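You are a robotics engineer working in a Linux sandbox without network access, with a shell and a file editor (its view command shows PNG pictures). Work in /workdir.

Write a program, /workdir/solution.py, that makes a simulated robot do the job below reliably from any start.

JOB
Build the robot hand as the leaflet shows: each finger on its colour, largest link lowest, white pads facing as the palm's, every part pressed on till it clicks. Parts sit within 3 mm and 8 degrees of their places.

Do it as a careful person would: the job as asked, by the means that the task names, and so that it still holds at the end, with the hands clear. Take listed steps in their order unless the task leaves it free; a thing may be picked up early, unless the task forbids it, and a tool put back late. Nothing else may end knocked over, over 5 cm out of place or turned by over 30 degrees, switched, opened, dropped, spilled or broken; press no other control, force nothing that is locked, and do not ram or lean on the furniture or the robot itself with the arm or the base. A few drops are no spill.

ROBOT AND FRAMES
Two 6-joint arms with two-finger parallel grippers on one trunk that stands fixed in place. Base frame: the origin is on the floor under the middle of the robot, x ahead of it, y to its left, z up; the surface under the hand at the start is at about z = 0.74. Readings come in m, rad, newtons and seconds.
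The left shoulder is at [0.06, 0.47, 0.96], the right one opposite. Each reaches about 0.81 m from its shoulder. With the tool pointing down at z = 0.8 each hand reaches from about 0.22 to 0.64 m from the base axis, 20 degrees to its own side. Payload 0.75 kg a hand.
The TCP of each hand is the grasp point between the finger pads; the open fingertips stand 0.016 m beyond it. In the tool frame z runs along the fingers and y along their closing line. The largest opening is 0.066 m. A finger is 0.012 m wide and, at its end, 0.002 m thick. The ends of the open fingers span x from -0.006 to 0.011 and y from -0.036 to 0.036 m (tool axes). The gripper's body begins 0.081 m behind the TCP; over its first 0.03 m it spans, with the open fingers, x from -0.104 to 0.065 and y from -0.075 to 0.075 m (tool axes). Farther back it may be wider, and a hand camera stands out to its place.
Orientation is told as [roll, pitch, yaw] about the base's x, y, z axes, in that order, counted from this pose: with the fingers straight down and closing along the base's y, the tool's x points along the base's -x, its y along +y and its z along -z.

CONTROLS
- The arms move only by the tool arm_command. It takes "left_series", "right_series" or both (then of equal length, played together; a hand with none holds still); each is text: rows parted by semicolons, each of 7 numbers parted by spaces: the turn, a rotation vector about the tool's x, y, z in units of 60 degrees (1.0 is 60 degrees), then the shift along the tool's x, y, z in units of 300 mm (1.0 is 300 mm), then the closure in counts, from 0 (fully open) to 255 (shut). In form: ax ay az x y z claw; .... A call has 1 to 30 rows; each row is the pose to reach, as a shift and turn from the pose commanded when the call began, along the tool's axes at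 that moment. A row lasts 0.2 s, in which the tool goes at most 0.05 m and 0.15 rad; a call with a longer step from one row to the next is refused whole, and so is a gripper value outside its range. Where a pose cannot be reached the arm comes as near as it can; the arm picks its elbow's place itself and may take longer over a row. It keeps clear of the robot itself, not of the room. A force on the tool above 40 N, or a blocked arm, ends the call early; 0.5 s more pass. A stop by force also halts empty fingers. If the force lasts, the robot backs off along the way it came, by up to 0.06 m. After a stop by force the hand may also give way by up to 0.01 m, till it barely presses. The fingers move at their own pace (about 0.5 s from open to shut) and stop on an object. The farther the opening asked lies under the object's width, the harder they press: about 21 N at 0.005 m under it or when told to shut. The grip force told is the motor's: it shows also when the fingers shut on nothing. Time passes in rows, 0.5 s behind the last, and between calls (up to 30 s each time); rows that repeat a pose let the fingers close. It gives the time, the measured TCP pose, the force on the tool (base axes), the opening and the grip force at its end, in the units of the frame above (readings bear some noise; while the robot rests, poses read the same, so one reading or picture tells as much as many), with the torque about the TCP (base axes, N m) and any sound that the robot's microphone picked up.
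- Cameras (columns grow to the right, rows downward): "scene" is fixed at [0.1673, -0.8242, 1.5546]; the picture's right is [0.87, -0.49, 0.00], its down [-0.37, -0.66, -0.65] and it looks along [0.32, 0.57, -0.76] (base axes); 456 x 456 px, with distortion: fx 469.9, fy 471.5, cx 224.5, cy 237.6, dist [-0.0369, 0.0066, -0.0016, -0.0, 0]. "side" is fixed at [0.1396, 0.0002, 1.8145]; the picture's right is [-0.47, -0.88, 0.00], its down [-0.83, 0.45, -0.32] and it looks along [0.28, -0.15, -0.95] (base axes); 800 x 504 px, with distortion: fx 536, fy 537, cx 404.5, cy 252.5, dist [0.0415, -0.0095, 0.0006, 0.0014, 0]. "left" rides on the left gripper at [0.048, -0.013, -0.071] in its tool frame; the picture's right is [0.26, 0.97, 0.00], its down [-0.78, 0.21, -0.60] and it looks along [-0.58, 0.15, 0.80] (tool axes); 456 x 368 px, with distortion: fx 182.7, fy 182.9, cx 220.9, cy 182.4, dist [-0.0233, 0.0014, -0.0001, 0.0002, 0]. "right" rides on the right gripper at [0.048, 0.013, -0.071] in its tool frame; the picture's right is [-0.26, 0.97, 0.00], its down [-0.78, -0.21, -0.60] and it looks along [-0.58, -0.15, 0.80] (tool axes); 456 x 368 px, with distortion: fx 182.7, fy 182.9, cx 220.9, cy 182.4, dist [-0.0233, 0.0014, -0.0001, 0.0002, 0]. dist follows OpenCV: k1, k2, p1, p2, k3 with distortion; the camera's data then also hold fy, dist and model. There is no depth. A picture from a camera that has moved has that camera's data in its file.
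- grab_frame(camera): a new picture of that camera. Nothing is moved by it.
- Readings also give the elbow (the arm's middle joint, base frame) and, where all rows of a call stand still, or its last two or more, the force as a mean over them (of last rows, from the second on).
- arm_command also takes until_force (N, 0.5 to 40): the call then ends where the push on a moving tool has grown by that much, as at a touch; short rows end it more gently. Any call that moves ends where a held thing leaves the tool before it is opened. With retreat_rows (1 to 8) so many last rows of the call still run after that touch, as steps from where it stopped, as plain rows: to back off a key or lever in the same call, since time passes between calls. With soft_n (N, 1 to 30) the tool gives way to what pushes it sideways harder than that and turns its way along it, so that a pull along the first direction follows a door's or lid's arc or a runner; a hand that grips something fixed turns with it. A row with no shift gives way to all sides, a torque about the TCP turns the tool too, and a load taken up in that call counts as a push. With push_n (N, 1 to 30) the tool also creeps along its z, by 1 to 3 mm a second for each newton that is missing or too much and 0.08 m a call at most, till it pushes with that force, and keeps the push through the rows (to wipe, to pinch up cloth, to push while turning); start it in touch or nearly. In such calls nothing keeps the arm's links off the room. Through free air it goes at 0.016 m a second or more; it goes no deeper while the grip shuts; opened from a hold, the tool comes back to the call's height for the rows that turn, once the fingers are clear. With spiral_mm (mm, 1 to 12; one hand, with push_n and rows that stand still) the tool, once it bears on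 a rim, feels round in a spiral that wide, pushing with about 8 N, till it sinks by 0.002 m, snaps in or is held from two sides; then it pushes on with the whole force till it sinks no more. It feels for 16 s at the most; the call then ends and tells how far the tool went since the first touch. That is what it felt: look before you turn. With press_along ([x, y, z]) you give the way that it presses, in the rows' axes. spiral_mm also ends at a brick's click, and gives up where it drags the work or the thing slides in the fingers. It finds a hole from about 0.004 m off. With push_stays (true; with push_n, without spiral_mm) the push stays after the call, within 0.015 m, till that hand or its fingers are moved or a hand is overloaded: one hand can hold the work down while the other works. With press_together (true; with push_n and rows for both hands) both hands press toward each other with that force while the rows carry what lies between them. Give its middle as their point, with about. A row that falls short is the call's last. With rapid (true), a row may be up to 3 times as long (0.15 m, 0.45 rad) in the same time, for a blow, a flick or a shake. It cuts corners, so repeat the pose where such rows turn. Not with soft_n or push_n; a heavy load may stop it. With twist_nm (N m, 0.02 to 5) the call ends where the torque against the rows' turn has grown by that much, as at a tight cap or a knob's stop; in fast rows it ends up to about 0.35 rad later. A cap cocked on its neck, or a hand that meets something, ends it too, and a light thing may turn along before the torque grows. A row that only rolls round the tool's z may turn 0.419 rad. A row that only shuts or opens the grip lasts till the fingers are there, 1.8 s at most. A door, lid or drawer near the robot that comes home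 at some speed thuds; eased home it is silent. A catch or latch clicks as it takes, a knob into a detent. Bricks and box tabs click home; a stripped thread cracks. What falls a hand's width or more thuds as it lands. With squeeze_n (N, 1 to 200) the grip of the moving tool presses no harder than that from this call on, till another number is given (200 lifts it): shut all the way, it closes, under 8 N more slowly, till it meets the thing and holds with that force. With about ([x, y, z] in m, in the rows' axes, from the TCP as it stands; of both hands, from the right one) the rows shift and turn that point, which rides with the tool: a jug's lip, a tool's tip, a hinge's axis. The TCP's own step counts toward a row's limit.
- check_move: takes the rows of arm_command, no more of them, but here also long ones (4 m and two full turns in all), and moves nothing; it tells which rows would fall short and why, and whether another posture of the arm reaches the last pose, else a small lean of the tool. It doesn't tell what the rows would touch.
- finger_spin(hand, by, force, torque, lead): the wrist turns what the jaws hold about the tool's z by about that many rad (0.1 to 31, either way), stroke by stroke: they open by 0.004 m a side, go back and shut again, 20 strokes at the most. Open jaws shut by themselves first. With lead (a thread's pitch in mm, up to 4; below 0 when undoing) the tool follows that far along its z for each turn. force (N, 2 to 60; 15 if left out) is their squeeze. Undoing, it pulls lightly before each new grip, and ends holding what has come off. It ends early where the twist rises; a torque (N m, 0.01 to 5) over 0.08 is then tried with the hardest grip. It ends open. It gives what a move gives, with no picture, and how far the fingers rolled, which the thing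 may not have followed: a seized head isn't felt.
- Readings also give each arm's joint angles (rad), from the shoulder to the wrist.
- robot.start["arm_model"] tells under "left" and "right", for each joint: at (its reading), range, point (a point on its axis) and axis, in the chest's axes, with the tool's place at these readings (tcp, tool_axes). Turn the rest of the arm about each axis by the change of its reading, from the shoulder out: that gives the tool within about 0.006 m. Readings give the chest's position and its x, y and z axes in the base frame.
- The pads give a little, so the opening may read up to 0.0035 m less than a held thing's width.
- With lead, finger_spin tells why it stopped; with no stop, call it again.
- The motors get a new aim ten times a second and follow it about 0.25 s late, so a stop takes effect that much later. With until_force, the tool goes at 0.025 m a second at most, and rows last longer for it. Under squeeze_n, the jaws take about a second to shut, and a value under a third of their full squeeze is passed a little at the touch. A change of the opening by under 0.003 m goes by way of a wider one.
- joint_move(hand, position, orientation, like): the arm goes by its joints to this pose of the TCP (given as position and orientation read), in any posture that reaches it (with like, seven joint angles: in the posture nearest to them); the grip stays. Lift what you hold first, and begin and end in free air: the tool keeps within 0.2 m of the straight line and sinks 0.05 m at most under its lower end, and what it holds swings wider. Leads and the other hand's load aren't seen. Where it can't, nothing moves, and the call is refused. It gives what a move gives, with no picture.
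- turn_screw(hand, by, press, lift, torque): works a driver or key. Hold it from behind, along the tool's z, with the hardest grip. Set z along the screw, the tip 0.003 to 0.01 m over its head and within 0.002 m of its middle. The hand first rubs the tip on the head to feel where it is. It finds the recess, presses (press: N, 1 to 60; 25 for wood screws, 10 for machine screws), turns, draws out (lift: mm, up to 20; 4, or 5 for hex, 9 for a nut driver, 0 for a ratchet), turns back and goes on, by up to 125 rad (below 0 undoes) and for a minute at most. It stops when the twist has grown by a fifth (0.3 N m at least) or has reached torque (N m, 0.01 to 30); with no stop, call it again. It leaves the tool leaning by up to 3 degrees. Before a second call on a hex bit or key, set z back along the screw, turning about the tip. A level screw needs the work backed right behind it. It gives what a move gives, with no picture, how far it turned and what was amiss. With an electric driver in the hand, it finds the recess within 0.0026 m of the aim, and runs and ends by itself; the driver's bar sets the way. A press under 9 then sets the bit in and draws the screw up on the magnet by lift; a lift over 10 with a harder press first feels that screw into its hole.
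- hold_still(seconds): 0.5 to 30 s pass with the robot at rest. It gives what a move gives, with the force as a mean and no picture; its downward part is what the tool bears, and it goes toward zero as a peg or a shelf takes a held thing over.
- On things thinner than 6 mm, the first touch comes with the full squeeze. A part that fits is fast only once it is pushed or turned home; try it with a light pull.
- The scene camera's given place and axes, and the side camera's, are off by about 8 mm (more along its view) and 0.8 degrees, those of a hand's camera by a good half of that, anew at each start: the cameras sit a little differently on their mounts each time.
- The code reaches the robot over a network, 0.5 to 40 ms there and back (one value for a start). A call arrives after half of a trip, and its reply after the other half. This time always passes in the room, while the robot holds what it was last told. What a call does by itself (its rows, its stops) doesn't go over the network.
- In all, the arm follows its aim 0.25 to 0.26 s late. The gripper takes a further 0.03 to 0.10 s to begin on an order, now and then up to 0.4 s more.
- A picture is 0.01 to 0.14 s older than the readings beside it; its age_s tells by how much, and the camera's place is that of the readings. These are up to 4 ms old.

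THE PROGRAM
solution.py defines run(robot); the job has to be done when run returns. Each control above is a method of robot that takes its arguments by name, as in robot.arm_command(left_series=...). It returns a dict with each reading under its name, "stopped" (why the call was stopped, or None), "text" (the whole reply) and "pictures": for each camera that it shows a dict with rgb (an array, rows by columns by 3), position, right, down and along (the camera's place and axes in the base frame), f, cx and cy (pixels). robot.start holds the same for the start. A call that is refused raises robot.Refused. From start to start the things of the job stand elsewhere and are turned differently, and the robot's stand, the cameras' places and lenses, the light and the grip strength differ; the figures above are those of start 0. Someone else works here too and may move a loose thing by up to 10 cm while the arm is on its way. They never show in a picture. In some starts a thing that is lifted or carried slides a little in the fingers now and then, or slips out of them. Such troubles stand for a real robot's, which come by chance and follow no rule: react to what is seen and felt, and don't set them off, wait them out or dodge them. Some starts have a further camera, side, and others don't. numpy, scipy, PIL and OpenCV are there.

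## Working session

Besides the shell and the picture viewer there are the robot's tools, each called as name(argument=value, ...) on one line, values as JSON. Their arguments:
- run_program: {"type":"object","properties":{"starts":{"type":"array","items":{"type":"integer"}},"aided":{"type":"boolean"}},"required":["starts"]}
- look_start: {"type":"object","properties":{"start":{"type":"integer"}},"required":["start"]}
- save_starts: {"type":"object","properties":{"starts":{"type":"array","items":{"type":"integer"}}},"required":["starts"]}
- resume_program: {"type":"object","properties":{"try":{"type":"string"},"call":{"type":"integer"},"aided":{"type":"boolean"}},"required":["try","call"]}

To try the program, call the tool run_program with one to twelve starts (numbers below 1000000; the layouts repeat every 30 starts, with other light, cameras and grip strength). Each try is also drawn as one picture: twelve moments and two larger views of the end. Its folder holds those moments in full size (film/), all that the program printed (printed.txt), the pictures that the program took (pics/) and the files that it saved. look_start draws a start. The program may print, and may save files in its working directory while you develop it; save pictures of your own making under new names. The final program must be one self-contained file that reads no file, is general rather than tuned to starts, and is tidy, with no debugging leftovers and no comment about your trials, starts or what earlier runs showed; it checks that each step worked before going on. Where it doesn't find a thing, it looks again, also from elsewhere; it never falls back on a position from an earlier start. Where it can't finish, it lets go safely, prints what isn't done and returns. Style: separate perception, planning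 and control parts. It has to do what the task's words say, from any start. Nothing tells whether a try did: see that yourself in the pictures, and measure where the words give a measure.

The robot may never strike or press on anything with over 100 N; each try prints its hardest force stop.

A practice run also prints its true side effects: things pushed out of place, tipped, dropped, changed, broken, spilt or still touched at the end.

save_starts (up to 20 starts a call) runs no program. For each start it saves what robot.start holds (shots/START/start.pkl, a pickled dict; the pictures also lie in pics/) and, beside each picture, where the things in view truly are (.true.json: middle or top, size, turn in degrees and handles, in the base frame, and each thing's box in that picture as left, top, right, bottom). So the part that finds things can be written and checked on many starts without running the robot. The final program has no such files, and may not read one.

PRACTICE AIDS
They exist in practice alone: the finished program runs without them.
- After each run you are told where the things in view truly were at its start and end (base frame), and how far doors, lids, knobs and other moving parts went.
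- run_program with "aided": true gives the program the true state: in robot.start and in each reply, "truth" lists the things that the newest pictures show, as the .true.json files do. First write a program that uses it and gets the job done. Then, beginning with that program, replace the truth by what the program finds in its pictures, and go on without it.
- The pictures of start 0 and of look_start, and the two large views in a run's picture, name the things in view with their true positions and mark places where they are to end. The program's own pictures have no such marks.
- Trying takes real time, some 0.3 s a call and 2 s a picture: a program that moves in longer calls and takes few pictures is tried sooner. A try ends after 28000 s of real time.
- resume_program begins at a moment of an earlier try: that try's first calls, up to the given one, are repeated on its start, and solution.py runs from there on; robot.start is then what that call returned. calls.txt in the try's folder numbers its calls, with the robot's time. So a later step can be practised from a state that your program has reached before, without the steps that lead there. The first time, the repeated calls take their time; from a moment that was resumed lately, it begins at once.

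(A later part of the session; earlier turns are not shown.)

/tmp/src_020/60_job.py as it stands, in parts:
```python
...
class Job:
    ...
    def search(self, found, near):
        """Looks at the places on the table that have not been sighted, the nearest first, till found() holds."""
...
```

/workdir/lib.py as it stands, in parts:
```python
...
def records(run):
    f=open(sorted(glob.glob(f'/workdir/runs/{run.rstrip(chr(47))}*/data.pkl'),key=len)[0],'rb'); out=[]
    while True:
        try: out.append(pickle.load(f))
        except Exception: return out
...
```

```bash
cd /workdir && cut -c1-200 runs/020_start9/log.txt | awk '{split($3,a,"c"); if (a[2]>395 && a[2]<560) print}' | grep -v examine | cut -c5- | head -150
```

```text
 819.2 c397 p60 assembly 0.66 [-0.2  0.4 -0.1] [ 0.  -0.2  0. ]
 819.2 c397 p60 in hand 0.98 [ 0.1  0.1 -0.3] [-0.1 -0.3 -0.1] gap 22.8
 819.2 c397 p60 support 0.49 [-0.3 -0.1 -0. ]
 819.2 c397 p60 retry 1.51 [1.2 1.3 1.5]
 826.1 c399 p60    above [ 0.5 -0.8 15.7] [-0.2  0.2 -0.1] F [1.2 0.1 1.4]
 827.4 c400 p60    on peg [ 1.7  1.4 10.6] [ 0.8 -0.5 -0.1] F [ 1.6  0.7 11.2]
 828.7 c401 p60    press 7 False [ 3.4  1.8 10.5] [ 1.1 -0.9 -0.3] F [ 2.2 -0.4  8.1]
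 829.6 c403 p61 assembly 0.64 [-0.1  0.7 -0.4] [ 0.1 -0.1 -0. ]
 829.6 c403 p61 in hand 1.00 [ 0.1 -0.1 -0. ] [-0.  -0.1 -0. ] gap 22.8
 829.6 c403 p61 support 0.40 [ 0.9  0.7 -0. ]
 829.6 c403 p61 retry 1.83 [-1.3  1.9  1.8]
 837.2 c405 p61    above [-0.7  0.7 13.9] [-0.2  0.2 -0.1] F [ 0.8 -0.2  1.7]
 838.3 c406 p61    on peg [ 1.4  2.  10.8] [ 0.7 -0.6 -0.3] F [-0.8 -0.1  9.4]
 839.4 c407 p61    press 7 False [ 1.6  2.5 10.9] [ 1.1 -0.7  0.1] F [ 0.9 -0.2 10. ]
 840.5 c409 p62 assembly 0.66 [-0.3  0.8 -0.8] [ 0.  -0.2  0. ]
 840.5 c409 p62 in hand 1.00 [ 0.   0.  -0.1] [-0.1 -0.1 -0. ] gap 22.8
 840.5 c409 p62 support 0.31 [-0.4  0.7  0. ]
 840.5 c409 p62 retry 2.65 [ 2.8 -1.   2.7]
 849.8 c413 p62    above [ 0.5 -0.1 16.6] [-0.1  0.  -0.3] F [1.3 0.2 1.6]
 850.9 c414 p62    on peg [ 1.6  1.4 10.1] [ 0.7 -0.5 -0.3] F [ 1.8  0.3 10.7]
 852.2 c415 p62    press 7 False [ 3.7  0.4 10.1] [ 0.8 -0.7 -0.2] F [ 0.  -0.2  4.9]
 853.3 c417 p63 assembly 0.63 [-0.2  0.5 -0.3] [ 0.1 -0.2  0. ]
 853.3 c417 p63 in hand 0.97 [ 0.1  0.1 -0.1] [-0.   0.1 -0. ] gap 22.8
 853.3 c417 p63 support 0.57 [ 1.   0.1 -0. ]
 853.3 c417 p63 retry 1.92 [-2.8 -0.1  1.9]
 860.4 c419 p63    above [ 0.   0.4 14.3] [-0.3 -0.  -0.1] F [0.3 0.4 1.2]
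 861.5 c420 p63    on peg [ 1.3  2.1 10.7] [ 0.8 -0.4  0.1] F [ 0.6  1.  12.5]
 862.8 c421 p63    press 7 False [ 2.7  3.9 11.1] [ 1.4 -0.7 -0.1] F [-0.5 -1.2  4.6]
 863.9 c423 p64 assembly 0.69 [-0.1  0.5 -0.5] [ 0.1 -0.2  0.1]
 863.9 c423 p64 in hand 0.88 [ 0.  -0.  -0.1] [ 0.1 -0.1 -0. ] gap 22.8
 863.9 c423 p64 support 0.07 [-0.   0.1 -0. ]
 863.9 c423 p64 retry 2.86 [1.9 3.6 2.9]
 872.0 c425 p64    above [-0.  -0.2 14.9] [-0.2  0.3 -0.2] F [0.8 0.1 1. ]
 873.1 c426 p64    on peg [ 3.   0.3 10.3] [ 0.4 -0.2 -0.2] F [ 2.4  0.6 13. ]
 874.5 c427 p64    press 7 False [ 6.3 -1.  10.6] [ 1.2 -0.8 -0.7] F [0.5 0.1 4. ]
 875.6 c429 p65 assembly 0.67 [-0.   0.5 -0.5] [ 0.1 -0.2 -0.1]
 875.6 c429 p65 in hand 0.96 [-0.  -0.1  0.1] [ 0.1 -0.1  0.1] gap 22.8
 875.6 c429 p65 support 0.29 [-0.2 -1.4  0. ]
 881.4 c430 p65 replanned (False, np.float64(4.595035767385243))
 894.6 c432 p66 in hand 0.79 [-0.1  0.2  0.4] [ 0.2 -0.1 -0.5] gap 22.8
 898.1 c434 p66    down [-0.6  0.7  1.5] [-0.1  0.  -0.1] F [-0.3  0.1 14. ]
 905.5 c439 p67 STEP fingertip right final cost -0.2 face 0 tilt -0 h 12 [308.9 -80.3 754.8]  upright [0. 0. 0. 0.]
 910.4 c442 p67    grip [0.6 1.9 1. ] [ 0.4 -0.3  0.3] F [-1.7 -2.3  0.7]
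 917.6 c446 p68 assembly 0.68 [-0.1  0.3 -0.9] [ 0.1 -0.   0.2]
 917.6 c446 p68 in hand 0.87 [-0.  -0.  -1.9] [0.2 0.  0. ] gap 22.7
 917.6 c446 p68 support 0.19 [-1.9  0.2 -0.1]
 929.2 c450 p68    above [ 0.1 -0.3 17.7] [-0.1  0.1 -0.4] F [5.4 5.  1.3]
 930.5 c451 p68    on peg [ 1.   0.  13.1] [ 0.7 -1.   0.1] F [5.2 2.8 6.3]
 931.8 c452 p68    press 7 False [ 4.7  0.5 12.9] [ 1.  -1.8  0.2] F [2.3 1.8 7.8]
 932.7 c454 p69 assembly 0.70 [ 0.4  0.4 -0.5] [ 0.  -0.2  0.2]
 932.7 c454 p69 in hand 0.88 [ 0.2  0.  -0.4] [ 0.1 -0.2  0. ] gap 22.7
 932.7 c454 p69 support 0.17 [0.2 0.2 0. ]
 932.7 c454 p69 retry 2.42 [-1.3  1.8  2.4]
 942.0 c456 p69    above [ 0.1  1.1 18.8] [-0.1  0.3  0. ] F [4.4 3.  1.5]
 943.4 c457 p69    on peg [ 1.7  0.7 10.9] [ 0.4 -0.7 -0. ] F [5.9 4.4 4.7]
 944.5 c458 p69    press 7 False [ 2.9  1.9 10.7] [ 1.  -1.3 -0.1] F [0.8 1.1 4.2]
 945.4 c460 p70 assembly 0.70 [ 0.1  0.4 -0.8] [-0.  -0.1  0.2]
 945.4 c460 p70 in hand 0.79 [ 0.1 -0.  -0.1] [ 0.1 -0.4  0. ] gap 22.7
 945.4 c460 p70 support 0.17 [ 0.2  0.5 -0. ]
 945.4 c460 p70 retry 3.01 [-3.   0.5  3. ]
 953.5 c462 p70    above [-0.3 -0.  17.9] [ 0.1 -0.1 -0.1] F [5.4 3.5 1.6]
 955.2 c463 p70    on peg [0.9 0.6 8. ] [ 0.2 -0.3  0.1] F [-0.6 -0.1  7.6]
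 956.3 c464 p70    press 7 False [-0.7  2.2  4.8] [ 0.1 -0.1  0.3] F [0.8 1.4 7.1]
 957.6 c465 p70    press 11 False [-2.9  4.9  0.4] [ 0.2 -0.1  0.7] F [-0.2  0.  11.2]
 958.9 c466 p70    press 15 False [-5.8  8.2 -2.5] [0.3 0.3 1.4] F [-1.2  0.7 12.7]
 960.2 c468 p71 assembly 0.70 [ 0.2  0.3 -0.8] [ 0.1 -0.   0.2]
 960.2 c468 p71 in hand 0.61 [-7.9 -0.4 15.7] [ 0.  -0.4 -0.4] gap 22.5
 960.2 c468 p71 support 0.27 [-0.3  1.2 -0. ]
 967.2 c469 p71 replanned (False, np.float64(3.429868685961289))
 974.6 c471 p72 in hand 0.70 [ 5.4  0.2 -7.2] [ 2.7 -0.2 -0.4] gap 22.5
 974.6 c471 p72 replanned (False, np.float64(3.4304816935002713))
 980.1 c473 p73 in hand 0.77 [ 0.3  0.4 -0.3] [ 2.  -4.9 -0.8] gap 22.5
 983.8 c475 p73    down [ 0.6  0.5 -1. ] [0.  0.2 0.1] F [-2.6 -5.3  1.2]
 994.5 c482 p75 STEP fingertip right final cost -0.1 face 90 tilt -0 h 12 [312.6   5.1 754.9]  upright [0. 0. 0. 0.]
 998.9 c485 p75    grip [-0.6 -0.6 -0.8] [-0.   0.   0.1] F [ 0.6 -0.5  1.6]
 1006.3 c489 p76 assembly 0.66 [ 0.1  0.7 -0.1] [0.  0.1 0.1]
 1006.3 c489 p76 in hand 1.00 [ 0.1 -0.2 -1.7] [0.1 0.1 0. ] gap 22.7
 1006.3 c489 p76 support 0.41 [ 0.2 -0.8 -0. ]
 1014.8 c491 p76    above [-0.   0.6 17.9] [ 0.2 -0.3  0.1] F [6.3 3.8 1.3]
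 1016.5 c492 p76    on peg [-0.3  0.8  8.3] [ 0.1 -0.3  0.1] F [-0.7 -1.2  9.2]
 1017.6 c493 p76    press 7 False [ 0.5 -0.   8.1] [ 0.1 -0.3  0.1] F [ 0.1 -0.6 10. ]
 1018.7 c495 p77 assembly 0.66 [ 0.3  0.8 -0.1] [-0.   0.1  0.1]
 1018.7 c495 p77 in hand 1.00 [ 1.5  0.3 -0.6] [  0.1 -24.6  -0.1] gap 22.7
 1018.7 c495 p77 support 0.34 [ 0.3 -0.7 -0. ]
 1018.7 c495 p77 retry -0.29 [ 0.2  0.  -0.3]
 1037.1 c501 p77 MISHAP the arm does not get to its pose
 1038.9 c503 p77   reply ['right hand out of reach, approached as far as the arm can: row 2 (row 2: joint 5 at its end (1 is at the shoulder); short by 0.017 m and 0.0 rad)']
 1038.9 c503 p77 MISHAP it found no way there; nothing moved
 1041.5 c505 p77 MISHAP it found no way there; nothing moved
 1044.2 c507 p77 MISHAP it found no way there; nothing moved
 1057.9 c512 p78 in hand 0.77 [-0.2 -0.1 -0.2] [-1.  -0.1  0.6] gap 22.7
 1062.1 c514 p78    down [1.8 1.  1.9] [ 0.1 -0.2 -0.1] F [-4.5 -7.7  7.4]
 1070.2 c519 p79 STEP fingertip right final cost -0.2 face 90 tilt -0 h 12 [314.2 -80.9 754.8]  upright [0. 0. 0. 0.]
 1075.6 c522 p79    grip [-0.1  0.2 -0.4] [-0.4  0.3  0.1] F [0.9 1.6 1.3]
 1081.8 c526 p80 assembly 0.65 [-0.1  0.8 -0.3] [-0.  -0.   0.1]
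 1081.8 c526 p80 in hand 1.00 [-0.3 -0.2 -1.6] [ 0.1  0.  -0. ] gap 23.0
 1081.8 c526 p80 support 0.48 [-0.8 -1.7 -0.1]
 1093.0 c530 p80    above [-0.1 -0.2 15. ] [-0.4  0.2 -0.1] F [1.3 1.1 1.9]
 1094.7 c531 p80    on peg [ 0.9 -0.1 12.7] [ 0.5 -0.6  0.1] F [5.8 2.5 4.6]
 1096.0 c532 p80    press 7 False [ 4.6 -1.4 12.7] [ 1.  -1.2 -0.1] F [3.5 3.7 7.8]
 1097.0 c534 p81 assembly 0.66 [ 0.3  0.6 -0.2] [0.  0.  0.1]
 1097.0 c534 p81 in hand 0.96 [0. 0. 0.] [-0.1 -0.1 -0. ] gap 23.0
 1097.0 c534 p81 support 0.50 [-1.4 -1.6 -0. ]
 1097.0 c534 p81 retry 2.13 [-2.  -0.8  2.1]
 1106.3 c536 p81    above [-0.4 -0.4 16.2] [ 0.   0.1 -0.2] F [5.9 5.1 1.3]
 1107.5 c537 p81    on peg [ 1.3  0.8 10.8] [ 0.5 -0.6 -0.1] F [5.7 3.7 5.4]
 1108.6 c538 p81    press 7 False [ 3.9  1.8 10.2] [ 0.9 -1.7  0. ] F [2.2 3.1 6.3]
 1109.5 c540 p82 assembly 0.68 [ 0.2  0.8 -0.5] [-0. -0.  0.]
 1109.5 c540 p82 in hand 0.89 [ 0.1  0.  -0.2] [-0.  -0.1 -0. ] gap 23.0
 1109.5 c540 p82 support 0.57 [ 0.8 -2.  -0.1]
 1109.5 c540 p82 retry 2.32 [-2.1  1.7  2.3]
 1119.3 c542 p82    above [ 0.   0.4 14.1] [-0.3  0.1  0.2] F [-0.6 -0.8  1.5]
 1121.0 c543 p82    on peg [ 0.6  1.  11. ] [ 0.2 -0.3  0. ] F [5.8 3.8 2.9]
 1122.3 c544 p82    press 7 False [ 3.6  1.1 10.4] [ 0.8 -1.1 -0.2] F [2.3 3.3 9. ]
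 1123.2 c546 p83 assembly 0.66 [ 0.3  0.8 -0.2] [-0.  0.  0.]
 1123.2 c546 p83 in hand 0.94 [ 0.1  0.1 -0.1] [-0.2 -0.1  0. ] gap 23.0
 1123.2 c546 p83 support 0.72 [-1.7 -1.8  0.1]
 1123.2 c546 p83 retry 1.93 [-1.4 -1.2  1.9]
 1131.9 c548 p83    above [-0.1 -0.1 18.1] [-0.2  0.3 -0.1] F [6.4 3.4 2.3]
 1133.2 c549 p83    on peg [0.4 0.1 9.5] [ 0.5 -0.7 -0.1] F [4.5 3.2 3.2]
 1134.5 c550 p83    press 7 False [1.8 0.5 8.4] [ 0.7 -1.1  0.1] F [1.6 1.2 3. ]
 1136.0 c551 p83    press 11 False [ 0.7 -0.3  1.6] [ 0.4 -0.6 -0. ] F [ 0.4 -0.4  9. ]
 1137.4 c552 p83    press 15 False [ 1.6 -1.   1.3] [ 0.4 -0.9 -0. ] F [-1.2  0.1 16.2]
 1138.7 c553 p83    press 19 False [ 0.6 -2.  -1.5] [ 0.2 -0.6 -0.3] F [ 0.  -0.4 19.1]
 1140.0 c554 p83    press 23 False [-0.4 -2.8 -4.2] [-0.2 -0.4 -0.1] F [-2.1 -0.8 20.1]
 1141.5 c555 p83    press 27 False [ -8.3  -4.8 -31.2] [-2.2  2.9  0.1] F [0.6 0.5 0.5]
 1143.0 c557 p84 assembly 0.67 [ 0.2  0.7 -0.4] [ 0. -0. -0.]
 1143.0 c557 p84 in hand 0.61 [ 6.1 -0.1 10.8] [ 0.4 -0.  -0.1] gap 22.3
 1143.0 c557 p84 support 0.43 [-0.5 -1.4 -0. ]
 1150.0 c558 p84 replanned (False, np.float64(3.425170051630384))
```

```bash
cd /workdir && cut -c1-170 runs/020_start9/log.txt | awk '{split($3,a,"c"); if (a[2]<398) print}' | grep -v examine | cut -c5- | awk '/STEP/{p=($0~/blue|fingertip/)} /STEP/||p' | head -90; cat t30.py; OMP_NUM_THREADS=1 python - <<'E'
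from lib import *
for r in records('020_start9'):
    if r[0]=='pic' and 30<r[1]<66:
        print(r[1],[(t['name'][5:9],t['centre'],t.get('tilt')) for t in r[-1] or [] if 'blue' in t['name'] and t['centre'][2]>0.8])
E
```

```text
 185.5 c56 p22 STEP blue knuckle right relay cost 3.5 face -90 tilt 15 h 27 [ 570.7 -110.7  768.5]  upright [  0.  -90.  -68.3 -90. ]
 192.5 c59 p22    grip [-1.8  0.4 -1.9] [0.1 0.2 0.2] F [-0.9 -1.7  0.5]
 200.7 c63 p23 in hand 0.93 [ 0.6  0.1 -2.4] [-0.4  1.1  0.1] gap 33.7
 204.3 c65 p23    down [ 0.5 -0.4  1.7] [-0.3  0.2 -0.1] F [-7.8 -2.  12.6]
 216.0 c71 p24 STEP yellow knuckle left relay cost 3.4 face 90 tilt -30 h 27 [647.6 240.2 768.6]  upright [  0. -90. -90. -90.]
 246.9 c86 p26 STEP yellow knuckle right final cost -0.6 face -180 tilt -0 h 27 [351.3 -40.  768.5]  upright [  0. -90. -90. -90.]
 273.4 c104 p28 STEP blue knuckle right final cost -0.6 face -180 tilt -0 h 27 [ 391.4 -360.9  768.6]  upright [  0.  -90.  -76.2 -90. ]
 278.4 c107 p28    grip [ 0.  -1.2  0.3] [-0.1  0.1  0. ] F [ 0.4 -0.4  1.1]
 286.5 c111 p29 assembly 0.95 [ 0.   1.2 -0.1] [ 0.1  0.2 -0.2]
 286.5 c111 p29 in hand 0.89 [ 0.3  0.1 -1.2] [-0.3 -0.1  0.2] gap 38.0
 290.8 c113 p29    above [-0.2  0.5 14.7] [0.1 0.  0.1] F [ 0.2 -0.9  0.5]
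 291.9 c114 p29    on peg [0.2 0.6 7.7] [ 0.2 -0.2  0.2] F [0.4 0.8 4.1]
 293.2 c115 p29    press 7 False [0.1 0.4 5.2] [ 0.1 -0.2  0.1] F [-1.  -1.1  8.8]
 294.6 c116 p29   reply ['heard: snap']
 294.6 c116 p29    press 11 True [0.2 0.4 0.4] [ 0.2 -0.3  0.1] F [ 2.6  1.3 12.4]
 295.7 c117 p29    flatten [0.3 0.4 0.3] [ 0.2 -0.3  0.1] F [ 0.3  0.2 14.1]
 301.9 c122 p30 STEP green knuckle right final cost 0.0 face -180 tilt -15 h 27 [385.6  57.3 767.4]  upright [  0. -90. -90. -90.]
 346.1 c147 p33 STEP red knuckle right final cost 0.9 face -180 tilt -15 h 35 [ 318.4 -301.1  768.7]  upright [  0. -90. -90. -90.]
 377.8 c165 p35 STEP yellow long link right final cost -0.5 face -180 tilt -0 h 21 [ 493.6 -392.3  764.1]  upright [  0.  -90.  -60.8 -90. ]
 410.2 c184 p37 STEP blue long link right final cost -0.6 face 90 tilt -0 h 21 [ 556.1 -348.5  763.2]  upright [  0.  -90.  -73.2 -90. ]
 414.9 c187 p37    grip [-0.9 -0.6 -1. ] [-0.1  0.2  0.2] F [0.4 0.2 1.3]
 420.4 c191 p38 assembly 0.84 [-0.2  0.7 -0.1] [ 0.  -0.2 -0.1]
 420.4 c191 p38 in hand 0.91 [ 0.6  0.1 -2.2] [-0.2  0.1 -0.1] gap 26.9
 420.4 c191 p38 support 1.00 [ 0.2 -0.  -0.4]
 429.7 c195 p38    above [-0.4  0.7 19.1] [-0.  -0.3  0. ] F [4.7 3.8 0. ]
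 431.4 c196 p38    on peg [0.1 0.3 4.9] [ 0.2 -0.5  0.2] F [ 2.5  1.3 10. ]
 432.5 c197 p38    press 7 False [0.2 0.5 4.9] [ 0.3 -0.4  0.2] F [-1.7 -0.2  7.6]
 433.9 c198 p38    press 11 False [0.5 0.7 3.8] [ 0.4 -0.5  0.2] F [-1.4 -2.1 12.4]
 435.2 c199 p38   reply ['heard: snap']
 435.2 c199 p38    press 15 True [0.3 0.  0.3] [ 0.3 -0.4  0.2] F [ 0.4  1.2 14.4]
 436.3 c200 p38    flatten [0.3 0.  0.2] [ 0.3 -0.4  0.2] F [ 0.8 -0.1 15.8]
 446.8 c205 p39 STEP green long link right final cost 0.9 face 90 tilt -30 h 27 [ 483.1 -259.7  764. ]  upright [  0.  -90.  -62.8 -90. ]
 491.8 c227 p41 STEP red long link right final cost 0.2 face 0 tilt 15 h 21 [ 366.9 -456.6  763.1]  upright [  0.  -90.  -79.4 -90. ]
 533.5 c246 p43 STEP yellow short link right final cost -0.4 face 0 tilt -0 h 14 [ 376.5 -160.   757.9]  upright [  0.  -60.  -52.5 -65.8]
 572.4 c267 p45 STEP blue short link left relay cost 5.1 face 90 tilt -42 h 14 [624.3  16.5 758.2]  upright [  0.  -76.9 -71.5 -70.7]
 578.6 c270 p45    grip [-0.1  0.1  1.7] [-0.1 -0.2 -0. ] F [-5.3  3.9  2.1]
 587.4 c274 p46 in hand 0.94 [-1.7  0.1 -2.6] [0.  0.1 0.4] gap 23.2
 590.6 c276 p46    down [ 0.9 -1.2  0.9] [-0.1 -0.1  0. ] F [-1.3  0.6  3.4]
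 602.3 c282 p47 STEP blue short link right final cost -0.4 face -180 tilt -0 h 14 [351.4 -43.6 758. ]  upright [  0.  -62.4 -46.9 -57.3]
 607.0 c285 p47    grip [0.2 1.8 1.4] [ 0.2 -0.1 -0.2] F [-2.7 -2.7  0.6]
 612.6 c289 p48 assembly 0.86 [-0.3  0.8  0. ] [-0.3 -0.1 -0.1]
 612.6 c289 p48 in hand 0.94 [-2.4 -0.1  0.2] [ 0.4  0.5 -0.2] gap 23.0
 612.6 c289 p48 support 0.86 [-0.1  0.1  0. ]
 616.7 c291 p48    above [-0.2  0.9 17.3] [-0.  -0.   0.2] F [5.2 4.8 0.1]
 618.0 c292 p48    on peg [0.5 1.1 6.9] [ 0.2 -0.3  0.1] F [5.2 3.9 2.5]
 619.3 c293 p48    press 7 False [1.9 1.2 6.5] [ 0.5 -0.5  0. ] F [-0.4  0.   3.8]
 620.8 c294 p48    press 11 False [1.9 1.1 2.6] [ 0.7 -0.8 -0.2] F [ 2.7  1.5 12.2]
 622.1 c295 p48   reply ['heard: snap']
 622.1 c295 p48    press 15 True [ 2.   1.  -0.6] [ 0.6 -0.9 -0.2] F [ 0.2  1.4 11.7]
 623.4 c296 p48    flatten [ 1.9  0.9 -0.7] [ 0.6 -0.9 -0.2] F [-0.9 -1.4 14.6]
 633.1 c301 p49 STEP green short link right final cost -0.2 face 0 tilt 15 h 14 [ 311.1 -223.2  756.6]  upright [  0.  -48.  -41.4 -64.2]
 668.3 c320 p51 STEP red short link right final cost 0.7 face -90 tilt 15 h 14 [ 540.3 -287.1  757.3]  upright [  0.  -50.  -29.6 -45.8]
 738.0 c350 p54 STEP fingertip right final cost -0.5 face 90 tilt -0 h 12 [ 309.2 -112.   754.6]  upright [0. 0. 0. 0.]
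 742.4 c353 p54    grip [ 0.7 -0.1  0.2] [-0.1 -0.   0.1] F [0.  0.3 1.5]
 748.8 c357 p55 assembly 0.82 [ 0.5  0.5 -0.2] [-0.2  0.1  0. ]
 748.8 c357 p55 in hand 0.94 [ 0.3 -0.1 -2.2] [0.1 0.1 0. ] gap 23.0
 748.8 c357 p55 support 0.90 [-0.   0.  -0.1]
 761.3 c363 p55    above [-0.6  0.4 15.5] [-0.2  0.1 -0.2] F [1.  0.4 1.4]
 762.6 c364 p55    on peg [-0.2  0.6  6.3] [-0.1 -0.  -0.2] F [1.  0.8 6.1]
 763.7 c365 p55    press 7 False [0.2 0.7 6. ] [-0.1 -0.1  0.3] F [-0.6  0.2  7. ]
 765.0 c366 p55   reply ['heard: snap']
 765.0 c366 p55    press 11 True [-0.2  0.8  0.2] [ 0.2 -0.2  0.3] F [ 1.5  0.9 13.7]
 766.2 c367 p55    flatten [-0.2  0.9  0.2] [ 0.2 -0.2  0.3] F [-2.7 -2.1 11.1]
 780.6 c374 p57 STEP fingertip right final cost 0.7 face 0 tilt 15 h 12 [ 576.4 -218.6  754.6]  upright [0. 0. 0. 0.]
 785.3 c377 p57    grip [-0.3  0.  -0.8] [ 0.  -0.1 -0.1] F [ 1.3 -0.2  0.6]
 791.5 c381 p58 assembly 0.71 [-0.2  0.5 -0.5] [ 0.1 -0.2  0.1]
 791.5 c381 p58 in hand 0.98 [ 1. -0. -3.] [-0.1  0.1 -0. ] gap 22.8
 791.5 c381 p58 support 0.56 [ 0.8 -0.6 -0. ]
 801.7 c385 p58    above [ 0.4 -0.6 15. ] [-0.3  0.1  0.2] F [0.  0.4 1.2]
 802.9 c386 p58    on peg [0.7 1.6 6.1] [ 0.5 -0.1 -0.1] F [3.4 1.5 7.8]
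 804.0 c387 p58    press 7 False [3.3 2.1 5.9] [ 0.7 -0.7 -0.4] F [-0.5  0.   7.7]
 805.1 c389 p59 assembly 0.70 [-0.1  0.5 -0.5] [ 0.1 -0.1 -0. ]
 805.1 c389 p59 in hand 0.94 [ 0.1 -0.  -0.1] [-0. -0. -0.] gap 22.8
 805.1 c389 p59 support 0.53 [ 0.4 -1.1  0. ]
 805.1 c389 p59 retry -4.00 [-1.  -1.8 -4. ]
 815.6 c393 p59    above [ 1.  -0.2 16.4] [-0.1  0.1 -0.1] F [ 0.2 -0.6  4.9]
 816.8 c394 p59    on peg [ 2.   2.6 15.7] [ 1.1 -0.8 -0. ] F [ 0.6 -1.5 16.6]
 818.3 c395 p59    press 7 False [ 6.3  1.4 16. ] [ 1.8 -1.5 -0.5] F [1.8 1.4 7.6]
 819.2 c397 p60 assembly 0.66 [-0.2  0.4 -0.1] [ 0.  -0.2  0. ]
 819.2 c397 p60 in hand 0.98 [ 0.1  0.1 -0.3] [-0.1 -0.3 -0.1] gap 22.8
 819.2 c397 p60 support 0.49 [-0.3 -0.1 -0. ]
 819.2 c397 p60 retry 1.51 [1.2 1.3 1.5]
le "solution.py", line 2250, in run
try: _run(_Spy(robot))
     ~~~~^^^^^^^^^^^^^
le "solution.py", line 2181, in run
job.build()
~~~~~~~~~^^
le "solution.py", line 2157, in build
self.build_layer(kind)
from lib import *
import sys
R=records(sys.argv[1]); last={}
for r in R:
    if r[0]=='pic' and r[-1]:
        for t in r[-1]:
            if t['centre'][2]>.8 and not (r[8] and r[8][0] in t['name'] and COLOURS.get(r[8][1],'fi') in t['name']):
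                v=(tuple(t['centre']),t['yaw'],t['tilt'],tuple(t['foot_top_z']))
                if last.get(t['name'])!=v: print(r[1],t['name'],v)
                last[t['name']]=v
31 [('knuc', [0.477, -0.162, 0.864], 0)]
32 [('knuc', [0.477, -0.162, 0.864], 0)]
33 [('knuc', [0.477, -0.162, 0.864], 0)]
34 [('knuc', [0.477, -0.162, 0.864], 0)]
35 [('knuc', [0.477, -0.162, 0.864], 0)]
36 [('knuc', [0.477, -0.162, 0.864], 0)]
37 [('knuc', [0.477, -0.162, 0.864], 0)]
38 [('knuc', [0.477, -0.162, 0.864], 0), ('long', [0.476, -0.161, 0.942], 0)]
39 [('knuc', [0.477, -0.162, 0.864], 0), ('long', [0.477, -0.162, 0.905], 0)]
40 [('knuc', [0.477, -0.162, 0.864], 0), ('long', [0.477, -0.162, 0.905], 0)]
41 [('knuc', [0.477, -0.162, 0.864], 0), ('long', [0.477, -0.162, 0.905], 0)]
42 [('knuc', [0.477, -0.162, 0.864], 0), ('long', [0.477, -0.162, 0.905], 0)]
43 [('knuc', [0.477, -0.162, 0.864], 0), ('long', [0.477, -0.162, 0.905], 0)]
44 [('knuc', [0.477, -0.162, 0.864], 0), ('long', [0.477, -0.162, 0.905], 0)]
45 [('knuc', [0.477, -0.162, 0.864], 0), ('long', [0.477, -0.162, 0.905], 0)]
46 [('knuc', [0.477, -0.162, 0.864], 0), ('long', [0.477, -0.162, 0.905], 0), ('shor', [0.348, -0.039, 0.811], 1)]
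47 [('knuc', [0.477, -0.162, 0.864], 0), ('long', [0.477, -0.162, 0.905], 0)]
48 [('knuc', [0.477, -0.162, 0.864], 0), ('long', [0.477, -0.162, 0.905], 0), ('shor', [0.472, -0.162, 0.974], 0)]
49 [('knuc', [0.478, -0.162, 0.864], 1), ('long', [0.478, -0.162, 0.905], 1), ('shor', [0.475, -0.162, 0.935], 1)]
50 [('knuc', [0.478, -0.162, 0.864], 1), ('long', [0.478, -0.162, 0.905], 1), ('shor', [0.475, -0.162, 0.935], 1)]
51 [('knuc', [0.478, -0.162, 0.864], 1), ('long', [0.478, -0.162, 0.905], 1), ('shor', [0.475, -0.162, 0.935], 1)]
52 [('knuc', [0.478, -0.162, 0.864], 1), ('long', [0.478, -0.162, 0.905], 1), ('shor', [0.475, -0.162, 0.935], 1)]
53 [('knuc', [0.478, -0.162, 0.864], 1), ('long', [0.478, -0.162, 0.905], 1), ('shor', [0.475, -0.162, 0.935], 1)]
54 [('knuc', [0.478, -0.162, 0.864], 1), ('long', [0.478, -0.162, 0.905], 1), ('shor', [0.475, -0.162, 0.935], 1)]
55 [('knuc', [0.478, -0.162, 0.864], 1), ('long', [0.478, -0.162, 0.905], 1), ('shor', [0.475, -0.162, 0.935], 1)]
56 [('knuc', [0.478, -0.162, 0.864], 1), ('long', [0.478, -0.162, 0.905], 1), ('shor', [0.475, -0.162, 0.935], 1)]
57 [('knuc', [0.478, -0.162, 0.864], 1), ('long', [0.478, -0.162, 0.905], 1), ('shor', [0.475, -0.162, 0.935], 1)]
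58 [('knuc', [0.478, -0.162, 0.864], 1), ('long', [0.478, -0.162, 0.905], 1), ('shor', [0.475, -0.162, 0.935], 1)]
59 [('knuc', [0.478, -0.162, 0.864], 1), ('long', [0.478, -0.162, 0.905], 1), ('shor', [0.475, -0.162, 0.936], 1)]
60 [('knuc', [0.478, -0.162, 0.864], 2), ('long', [0.48, -0.162, 0.905], 3), ('shor', [0.479, -0.162, 0.936], 3)]
61 [('knuc', [0.479, -0.162, 0.864], 3), ('long', [0.481, -0.162, 0.905], 3), ('shor', [0.479, -0.161, 0.936], 4)]
62 [('knuc', [0.479, -0.162, 0.864], 3), ('long', [0.481, -0.162, 0.905], 3), ('shor', [0.479, -0.161, 0.936], 4)]
63 [('knuc', [0.479, -0.162, 0.864], 3), ('long', [0.482, -0.162, 0.905], 4), ('shor', [0.48, -0.162, 0.936], 4)]
64 [('knuc', [0.479, -0.162, 0.864], 4), ('long', [0.482, -0.161, 0.905], 4), ('shor', [0.481, -0.16, 0.936], 5)]
65 [('knuc', [0.479, -0.162, 0.864], 5), ('long', [0.483, -0.162, 0.906], 6), ('shor', [0.483, -0.162, 0.936], 6)]
```

```bash
cd /workdir && cat > t66.py <<'E'
import re,glob,sys,collections
import numpy as np
np.set_printoptions(linewidth=200,suppress=True,precision=1)
def vecs(l): return [np.array([float(x) for x in m.split()]) for m in re.findall(r'\[([-\d. ]+)\]',l)]
A=[]
for f in sorted(sum([glob.glob(f'runs/{r}*/log.txt') for r in sys.argv[1:]],[])):
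    cur=None;n=0;sup=None
    for l in open(f):
        if 'STEP' in l: step=l.split('STEP ')[1].split(' [')[0]; n=0
        if ' support ' in l: sup=float(l.split('support ')[1].split()[0])
        if '  above' in l: cur=dict(run=f.split('/')[1],c=l.split()[2],step=step,n=n,sup=sup,seq=[vecs(l)],ok=False); A.append(cur); n+=1; sup=None
        elif cur and ('on peg' in l or ' press ' in l or 'flatten' in l) and 'pressed' not in l: cur['seq'].append(vecs(l)); cur['ok']|='True' in l
if __name__=='__main__':
    st=collections.defaultdict(list)
    for a in A:
        k=re.search('knuckle|long|short|fingertip',a['step'])[0]
        if a['n']==0: st[k].append(a['ok'])
    print({k:(sum(v),len(v)) for k,v in st.items()})
    for a in A:
        if not a['ok'] and a['run']!='020_start9' or a['n'] and a['run']!='020_start9':
            print(a['run'][2:],a['c'],a['n'],'OK ' if a['ok'] else 'no ',re.sub(r'final cost \S+ |link |face ','',a['step']),a['sup'],'Fa',a['seq'][0][2][:2],' '.join(str(s[0]) for s in a['seq'][:4]),str(a['seq'][-1][0]) if len(a['seq'])>4 else '')
E
python t66.py 020 018 | cut -c1-210
```

```text
{'knuckle': (58, 60), 'long': (59, 60), 'short': (53, 61), 'fingertip': (43, 65)}
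8_start1 c231 0 no  green long right -180 tilt -15 h 21 0.66 Fa [1.9 0.9] [ 0.3  0.6 11.7] [-0.3  0.  10.2] [ 2.8  0.1 10.6] 
8_start1 c239 1 OK  green long right -180 tilt -15 h 21 0.72 Fa [-1.4 -1.3] [ 0.1 -0.2 15.9] [-0.4 -0.2  5.5] [-0.3  0.2  5. ] [-0.2  0.4  4.2] [-0.5 -0.2  1.1]
8_start1 c319 0 no  blue short right 0 tilt 15 h 14 0.3 Fa [ 1.  -0.2] [-0.5  0.4 15.6] [ 1.3  2.6 14.8] [ 2.8  3.5 15.1] 
8_start1 c325 1 no  blue short right 0 tilt 15 h 14 0.38 Fa [0.7 0.1] [-0.7  0.7 13.3] [ 0.9  2.  11.1] [ 2.1  2.4 10.8] 
8_start1 c331 2 no  blue short right 0 tilt 15 h 14 0.12 Fa [0. 0.] [-0.5 -0.6 14.5] [ 1.1  0.8 10.4] [ 5.4 -1.4 10.6] 
8_start1 c337 3 no  blue short right 0 tilt 15 h 14 0.54 Fa [ 0.6 -0.7] [-0.5  0.1 15.4] [ 0.5  1.7 11.2] [ 1.8  2.9 11.3] 
8_start1 c343 4 no  blue short right 0 tilt 15 h 14 0.0 Fa [0.5 0.5] [-0.2  0.9 16.2] [ 1.4  0.7 10.1] [ 2.7  0.7 10.5] 
8_start1 c351 5 no  blue short right 0 tilt 15 h 14 0.62 Fa [1.4 0.8] [-0.8 -0.8 14.6] [ 0.8 -0.3 11.5] [ 1.8 -0.  11.5] 
8_start1 c361 6 no  blue short right 0 tilt 15 h 14 0.41 Fa [ 0.8 -0.4] [-0.8 -0.8 14.8] [ 1.8  1.8 11.7] [ 2.4  2.3 11.8] 
8_start1 c424 0 no  red short right 0 tilt 30 h 14 0.53 Fa [6.7 5.5] [ 0.1  0.1 17.4] [ 0.6  0.8 11.2] [ 19.2 -14.5   9.5] 
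8_start1 c432 1 no  red short right 0 tilt 30 h 14 1.0 Fa [1.2 1.3] [-1.  -0.6 12.4] [ 0.2  2.  12.6] [ 2.5  3.6 12.3] 
8_start1 c442 2 no  red short right 0 tilt 30 h 14 0.64 Fa [6.7 4.4] [-0.3  0.7 18.9] [ 0.5  1.7 10.3] [ 0.6  1.7 10.3] 
8_start1 c450 3 no  red short right 0 tilt 30 h 14 0.28 Fa [-2.1 -1.1] [ 0.3  0.9 17.9] [ 1.   2.7 11.1] [ 2.   2.5 10.8] 
8_start1 c456 4 no  red short right 0 tilt 30 h 14 0.48 Fa [2.1 0.2] [ 1.1 -0.2 14.7] [ 1.   0.2 10.5] [ 2.3  0.7 10.4] 
8_start1 c462 5 OK  red short right 0 tilt 30 h 14 1.0 Fa [-4.4 -1.8] [-0.4  0.6 13. ] [0.5 0.5 8.8] [1.6 1.4 5.6] [1.  1.1 3.8] [-0.2  1.6 -0.4]
8_start2 c165 0 no  green knuckle left 0 tilt -30 h 35 None Fa [ 0.8 -1.4] [-1.6  0.7 13.7] [ 0.1 -1.5 13.2] [ 0.3 -1.7 13.2] 
8_start2 c171 1 OK  green knuckle left 0 tilt -30 h 35 None Fa [ 0.9 -0.9] [ 0.3  0.6 15.5] [0.5 0.6 9.5] [-0.5  0.5  5.3] [-0.8  0.9 -0.7] [-0.7  0.5 -0.8]
8_start2 c343 0 no  blue short right 90 tilt -30 h 14 0.73 Fa [1.2 0.6] [ 0.5  0.7 16.9] [ 1.6  1.4 12.9] [ 2.3  2.7 13.3] 
8_start2 c349 1 OK  blue short right 90 tilt -30 h 14 0.83 Fa [0.9 0.7] [-0.4 -1.1 15.5] [-0.1  1.1  7.5] [0.3 1.  3.7] [0.1 1.4 3.4] [-0.   0.6 -0.7]
8_start2 c443 0 no  red short left -90 tilt 30 h 14 0.9 Fa [ 0.9 -2.8] [ 0.3 -0.2 16.4] [ 1.2 -1.7 15.9] [ 1.4 -4.3 16.4] 
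8_start2 c449 1 OK  red short left -90 tilt 30 h 14 0.91 Fa [ 0.3 -0.5] [-0.8  0.6 15.7] [ 2.4 -0.3  9.4] [ 2.5 -0.7  7.1] [2.1 1.5 2.3] [2.  1.4 2.3]
8_start2 c468 0 no  fingertip right 90 tilt -0 h 12 0.67 Fa [6.3 6.4] [ 0.9 -0.2 17.3] [1.1 0.6 8.3] [1.9 4.  8.5] 
8_start2 c474 1 OK  fingertip right 90 tilt -0 h 12 0.85 Fa [6.3 5.6] [ 0.1 -0.7 17.4] [ 0.7 -0.3  9.6] [3.3 0.3 7.9] [4.1 0.7 7. ] [ 4.3 -0.8  1.9]
8_start2 c537 0 no  fingertip left 90 tilt -30 h 16 0.83 Fa [ 0.6 -1.6] [-0.3  0.1 13.6] [ 0.9  0.2 13.6] [ 0.5 -3.7 13.7] 
8_start2 c545 1 no  fingertip left 90 tilt -30 h 16 0.76 Fa [ 3.  -5.6] [-0.7  0.3 17. ] [ 1.2  0.9 10.6] [ 2.7 -0.8 10.8] 
8_start2 c551 2 OK  fingertip left 90 tilt -30 h 16 0.79 Fa [ 4.4 -5.6] [ 0.4 -0.2 18.1] [-0.2  0.9  7.4] [0.7 0.6 4.5] [-0.3  1.   0.1] [-1.3  1.8 -0.4]
8_start3 c383 0 no  red short right 0 tilt 42 h 14 0.93 Fa [0.8 1.1] [ 0.5  0.1 14.8] [0.8 1.  9.7] [1.8 2.2 9.7] 
8_start3 c389 1 OK  red short right 0 tilt 42 h 14 0.33 Fa [7.1 5.9] [-0.3  0.1 16.4] [-0.1  0.7  7. ] [0.6 0.4 5.7] [-0.7  0.7  0.4] [-0.1 -0.2 -0.5]
8_start3 c483 0 no  fingertip left 0 tilt -30 h 16 0.77 Fa [-0.2 -0.7] [-0.4 -0.6 16.8] [ 1.8 -3.9 11.7] [ 3.  -4.4 11.5] 
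8_start3 c489 1 OK  fingertip left 0 tilt -30 h 16 0.83 Fa [0.3 0.5] [ 0.   0.6 15.3] [ 0.3 -0.6  9. ] [-0.2 -1.5  6.3] [-0.8 -1.4  1.8] [ 0.2 -0.3  1.2]
0_start13 c362 0 no  green short right 90 tilt -30 h 14 0.86 Fa [-0.1  1.2] [-0.1  0.5 14.9] [ 2.3  1.3 10.8] [ 2.5  1.3 10.7] 
0_start13 c368 1 no  green short right 90 tilt -30 h 14 0.85 Fa [ 1.  -0.1] [-0.2  1.  14.4] [ 2.5  1.4 10.5] [ 2.5  3.1 11. ] 
0_start13 c374 2 OK  green short right 90 tilt -30 h 14 0.86 Fa [0.2 0.5] [-0.2  1.  14.3] [1.2 0.5 7.3] [ 1.4 -1.1  3.1] [ 1.2 -0.6  3. ] [ 1.1 -1.  -0.8]
0_start13 c466 0 no  fingertip left 0 tilt -52 h 16 0.84 Fa [ 3.7 -5.6] [-0.7 -0.6 18.7] [ 1.6 -1.9 12.5] [ 6.  -0.3 13.1] 
0_start13 c474 1 OK  fingertip left 0 tilt -52 h 16 0.78 Fa [ 1.  -0.2] [-0.7 -0.5 14.9] [ 0.  -0.6  9.1] [ 0.5 -0.9  5.3] [-3.6 -2.6  0.3] [-2.4 -2.4  0.1]
0_start13 c492 0 no  fingertip left 0 tilt -42 h 16 0.93 Fa [ 1.  -0.9] [ 0.2  0.1 14.8] [ 0.6 -1.9 13.8] [ 1.7 -2.6 13.8] 
0_start13 c498 1 OK  fingertip left 0 tilt -42 h 16 0.95 Fa [-0.8  0. ] [ 0.4 -0.9 16. ] [ 1.  -2.   7.9] [ 0.9 -2.1  6.3] [-0.1 -1.   0.2] [0.8 0.1 0.1]
0_start17 c431 0 no  fingertip left 0 tilt -42 h 16 0.9 Fa [ 0.3 -1.4] [-1.5 -0.7 15.5] [-0.4 -4.  13. ] [-0.1 -5.8 13.5] 
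0_start17 c441 1 OK  fingertip left 0 tilt -42 h 16 0.85 Fa [-0.3 -1.4] [ 0.4  0.  14.3] [ 0.5 -1.   7.6] [ 1.3 -0.7  5.6] [ 1.8  1.  -0.1] [ 0.9  0.8 -0.3]
0_start21 c431 0 no  fingertip left 0 tilt -42 h 16 0.79 Fa [ 5.3 -7.3] [-0.6  0.4 13.9] [-0.1 -0.8 10.1] [ 1.1 -0.9  9.5] 
0_start21 c437 1 OK  fingertip left 0 tilt -42 h 16 0.79 Fa [ 1.1 -0.4] [-0.4 -0.4 13.3] [ 0.9 -1.7 11.8] [ 1.  -1.2  8.8] [-1.4 -0.1  6.2] [ 0.3 -0.7  2.2]
0_start25 c459 0 no  fingertip left 0 tilt -42 h 16 0.81 Fa [ 0.6 -1. ] [ 0.  -0.7 17. ] [ 1.9 -2.4 12.9] [ 2.4 -3.5 12.8] 
0_start25 c467 1 OK  fingertip left 0 tilt -42 h 16 0.78 Fa [0.2 0.4] [-0.1 -0.3 13.2] [ 1.8 -2.8 11.5] [ 3.  -1.3  8.1] [3.1 0.5 0.9] [ 2.3 -0.6  0.7]
0_start25 c493 0 no  fingertip left 0 tilt -30 h 16 0.8 Fa [ 0.9 -0.5] [-0.3 -0.  11.8] [-0.6 -1.5 12.6] [ 0.1 -2.1 12.3] 
0_start25 c499 1 no  fingertip left 0 tilt -30 h 16 0.82 Fa [ 5.3 -5.1] [-0.6  0.1 14.9] [ 0.1 -2.3 10.6] [ 2.8 -4.2 11. ] 
0_start25 c505 2 OK  fingertip left 0 tilt -30 h 16 0.73 Fa [ 4.7 -6.2] [-0.4 -0.1 16.1] [ 0.5 -0.2 10.6] [ 0.3 -2.4  9.3] [-1.2 -1.7  2.8] [-1.5  0.  -1.1]
0_start29 c164 0 no  red knuckle left 0 tilt -52 h 27 None Fa [ 0.6 -0.6] [-0.5 -0.7 15.5] [ 0.4  0.2 11.7] [ 0.2  0.5 11.2] 
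0_start29 c170 1 OK  red knuckle left 0 tilt -52 h 27 None Fa [ 1.  -1.4] [-0.   0.8 16.2] [-0.6 -0.6  7.5] [-0.7 -0.5  5.8] [-0.7 -0.5  1.7] [-0.7 -0.5  1.7]
0_start29 c441 0 no  fingertip left 0 tilt -30 h 16 0.89 Fa [ 4.4 -4.7] [-0.3 -0.8 15.5] [ 0.5 -1.6  7.9] [ 0.8 -2.   7.6] 
0_start29 c451 1 no  fingertip left 0 tilt -30 h 16 0.89 Fa [0.1 0.9] [ 1.4  1.  15.9] [ 1.9 -3.3 15.8] [ 3.4 -4.7 16. ] 
0_start29 c457 2 OK  fingertip left 0 tilt -30 h 16 0.94 Fa [ 0.1 -0.8] [ 0.3  0.3 14.2] [ 0.6 -0.7  7.9] [ 1.6 -1.2  5. ] [ 2.8 -1.   3.5] [ 2.6  0.5 -0.7]
0_start3 c347 0 no  blue short right -180 tilt -42 h 14 0.91 Fa [0.1 0.1] [-0.3  0.5 15.6] [ 0.8  1.9 11.8] [ 0.9  2.2 11.9] 
0_start3 c353 1 no  blue short right -180 tilt -42 h 14 0.89 Fa [0.4 0.9] [ 0.6 -0.9 15.8] [ 1.6  0.3 10.6] [ 2.1  1.  10.4] 
0_start3 c359 2 no  blue short right -180 tilt -42 h 14 0.87 Fa [ 0.9 -0.3] [-0.4  0.8 12.9] [ 0.5  2.2 11.2] [ 0.8  2.1 11.2] 
0_start3 c365 3 no  blue short right -180 tilt -42 h 14 0.86 Fa [2.3 0.5] [ 0.1 -0.6 16. ] [ 1.3  1.1 11. ] [ 2.6  1.1 10.9] 
0_start3 c375 4 OK  blue short right -180 tilt -42 h 14 0.86 Fa [-0.2  0.4] [-1.1  1.2 14.8] [0.7 1.2 8.2] [0.7 0.8 4.9] [0.7 1.4 0.7] [1.3 1.8 0.2]
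0_start3 c495 0 no  fingertip left 0 tilt -30 h 16 0.87 Fa [-0.6 -0.4] [-0.  -1.  14.1] [ 1.5 -2.  12.9] [ 2.6 -2.5 12.9] 
0_start3 c503 1 OK  fingertip left 0 tilt -30 h 16 0.87 Fa [ 1.4 -0.4] [ 0.7  0.7 14.8] [ 0.8 -0.7  8.1] [ 0.9 -0.9  5.2] [ 0.7 -0.9  0.2] [ 0.7 -0.6 -0.4]
0_start5 c359 0 no  fingertip right 0 tilt -0 h 12 0.79 Fa [5.2 3.6] [ 1.1 -0.5 15.3] [ 0.6 -0.1  8.8] [3.1 0.8 8.8] 
0_start5 c365 1 OK  fingertip right 0 tilt -0 h 12 0.73 Fa [0.8 1.1] [-0.4 -0.  15.1] [0.6 0.7 8.3] [0.1 0.8 2.8] [-0.5  0.8  2.1] 
0_start7 c426 0 no  fingertip left 0 tilt -42 h 16 0.93 Fa [ 0.8 -0.4] [ 0.1  0.3 14.3] [ 1.9 -2.2 13.2] [ 3.6 -2.8 13.6] 
0_start7 c432 1 OK  fingertip left 0 tilt -42 h 16 0.97 Fa [ 1.  -0.9] [ 0.4 -0.8 14.1] [1.4 0.  9.9] [ 0.2 -0.7  7.1] [-2.6  0.2  0.1] [-2.4  0.7 -0.3]
```

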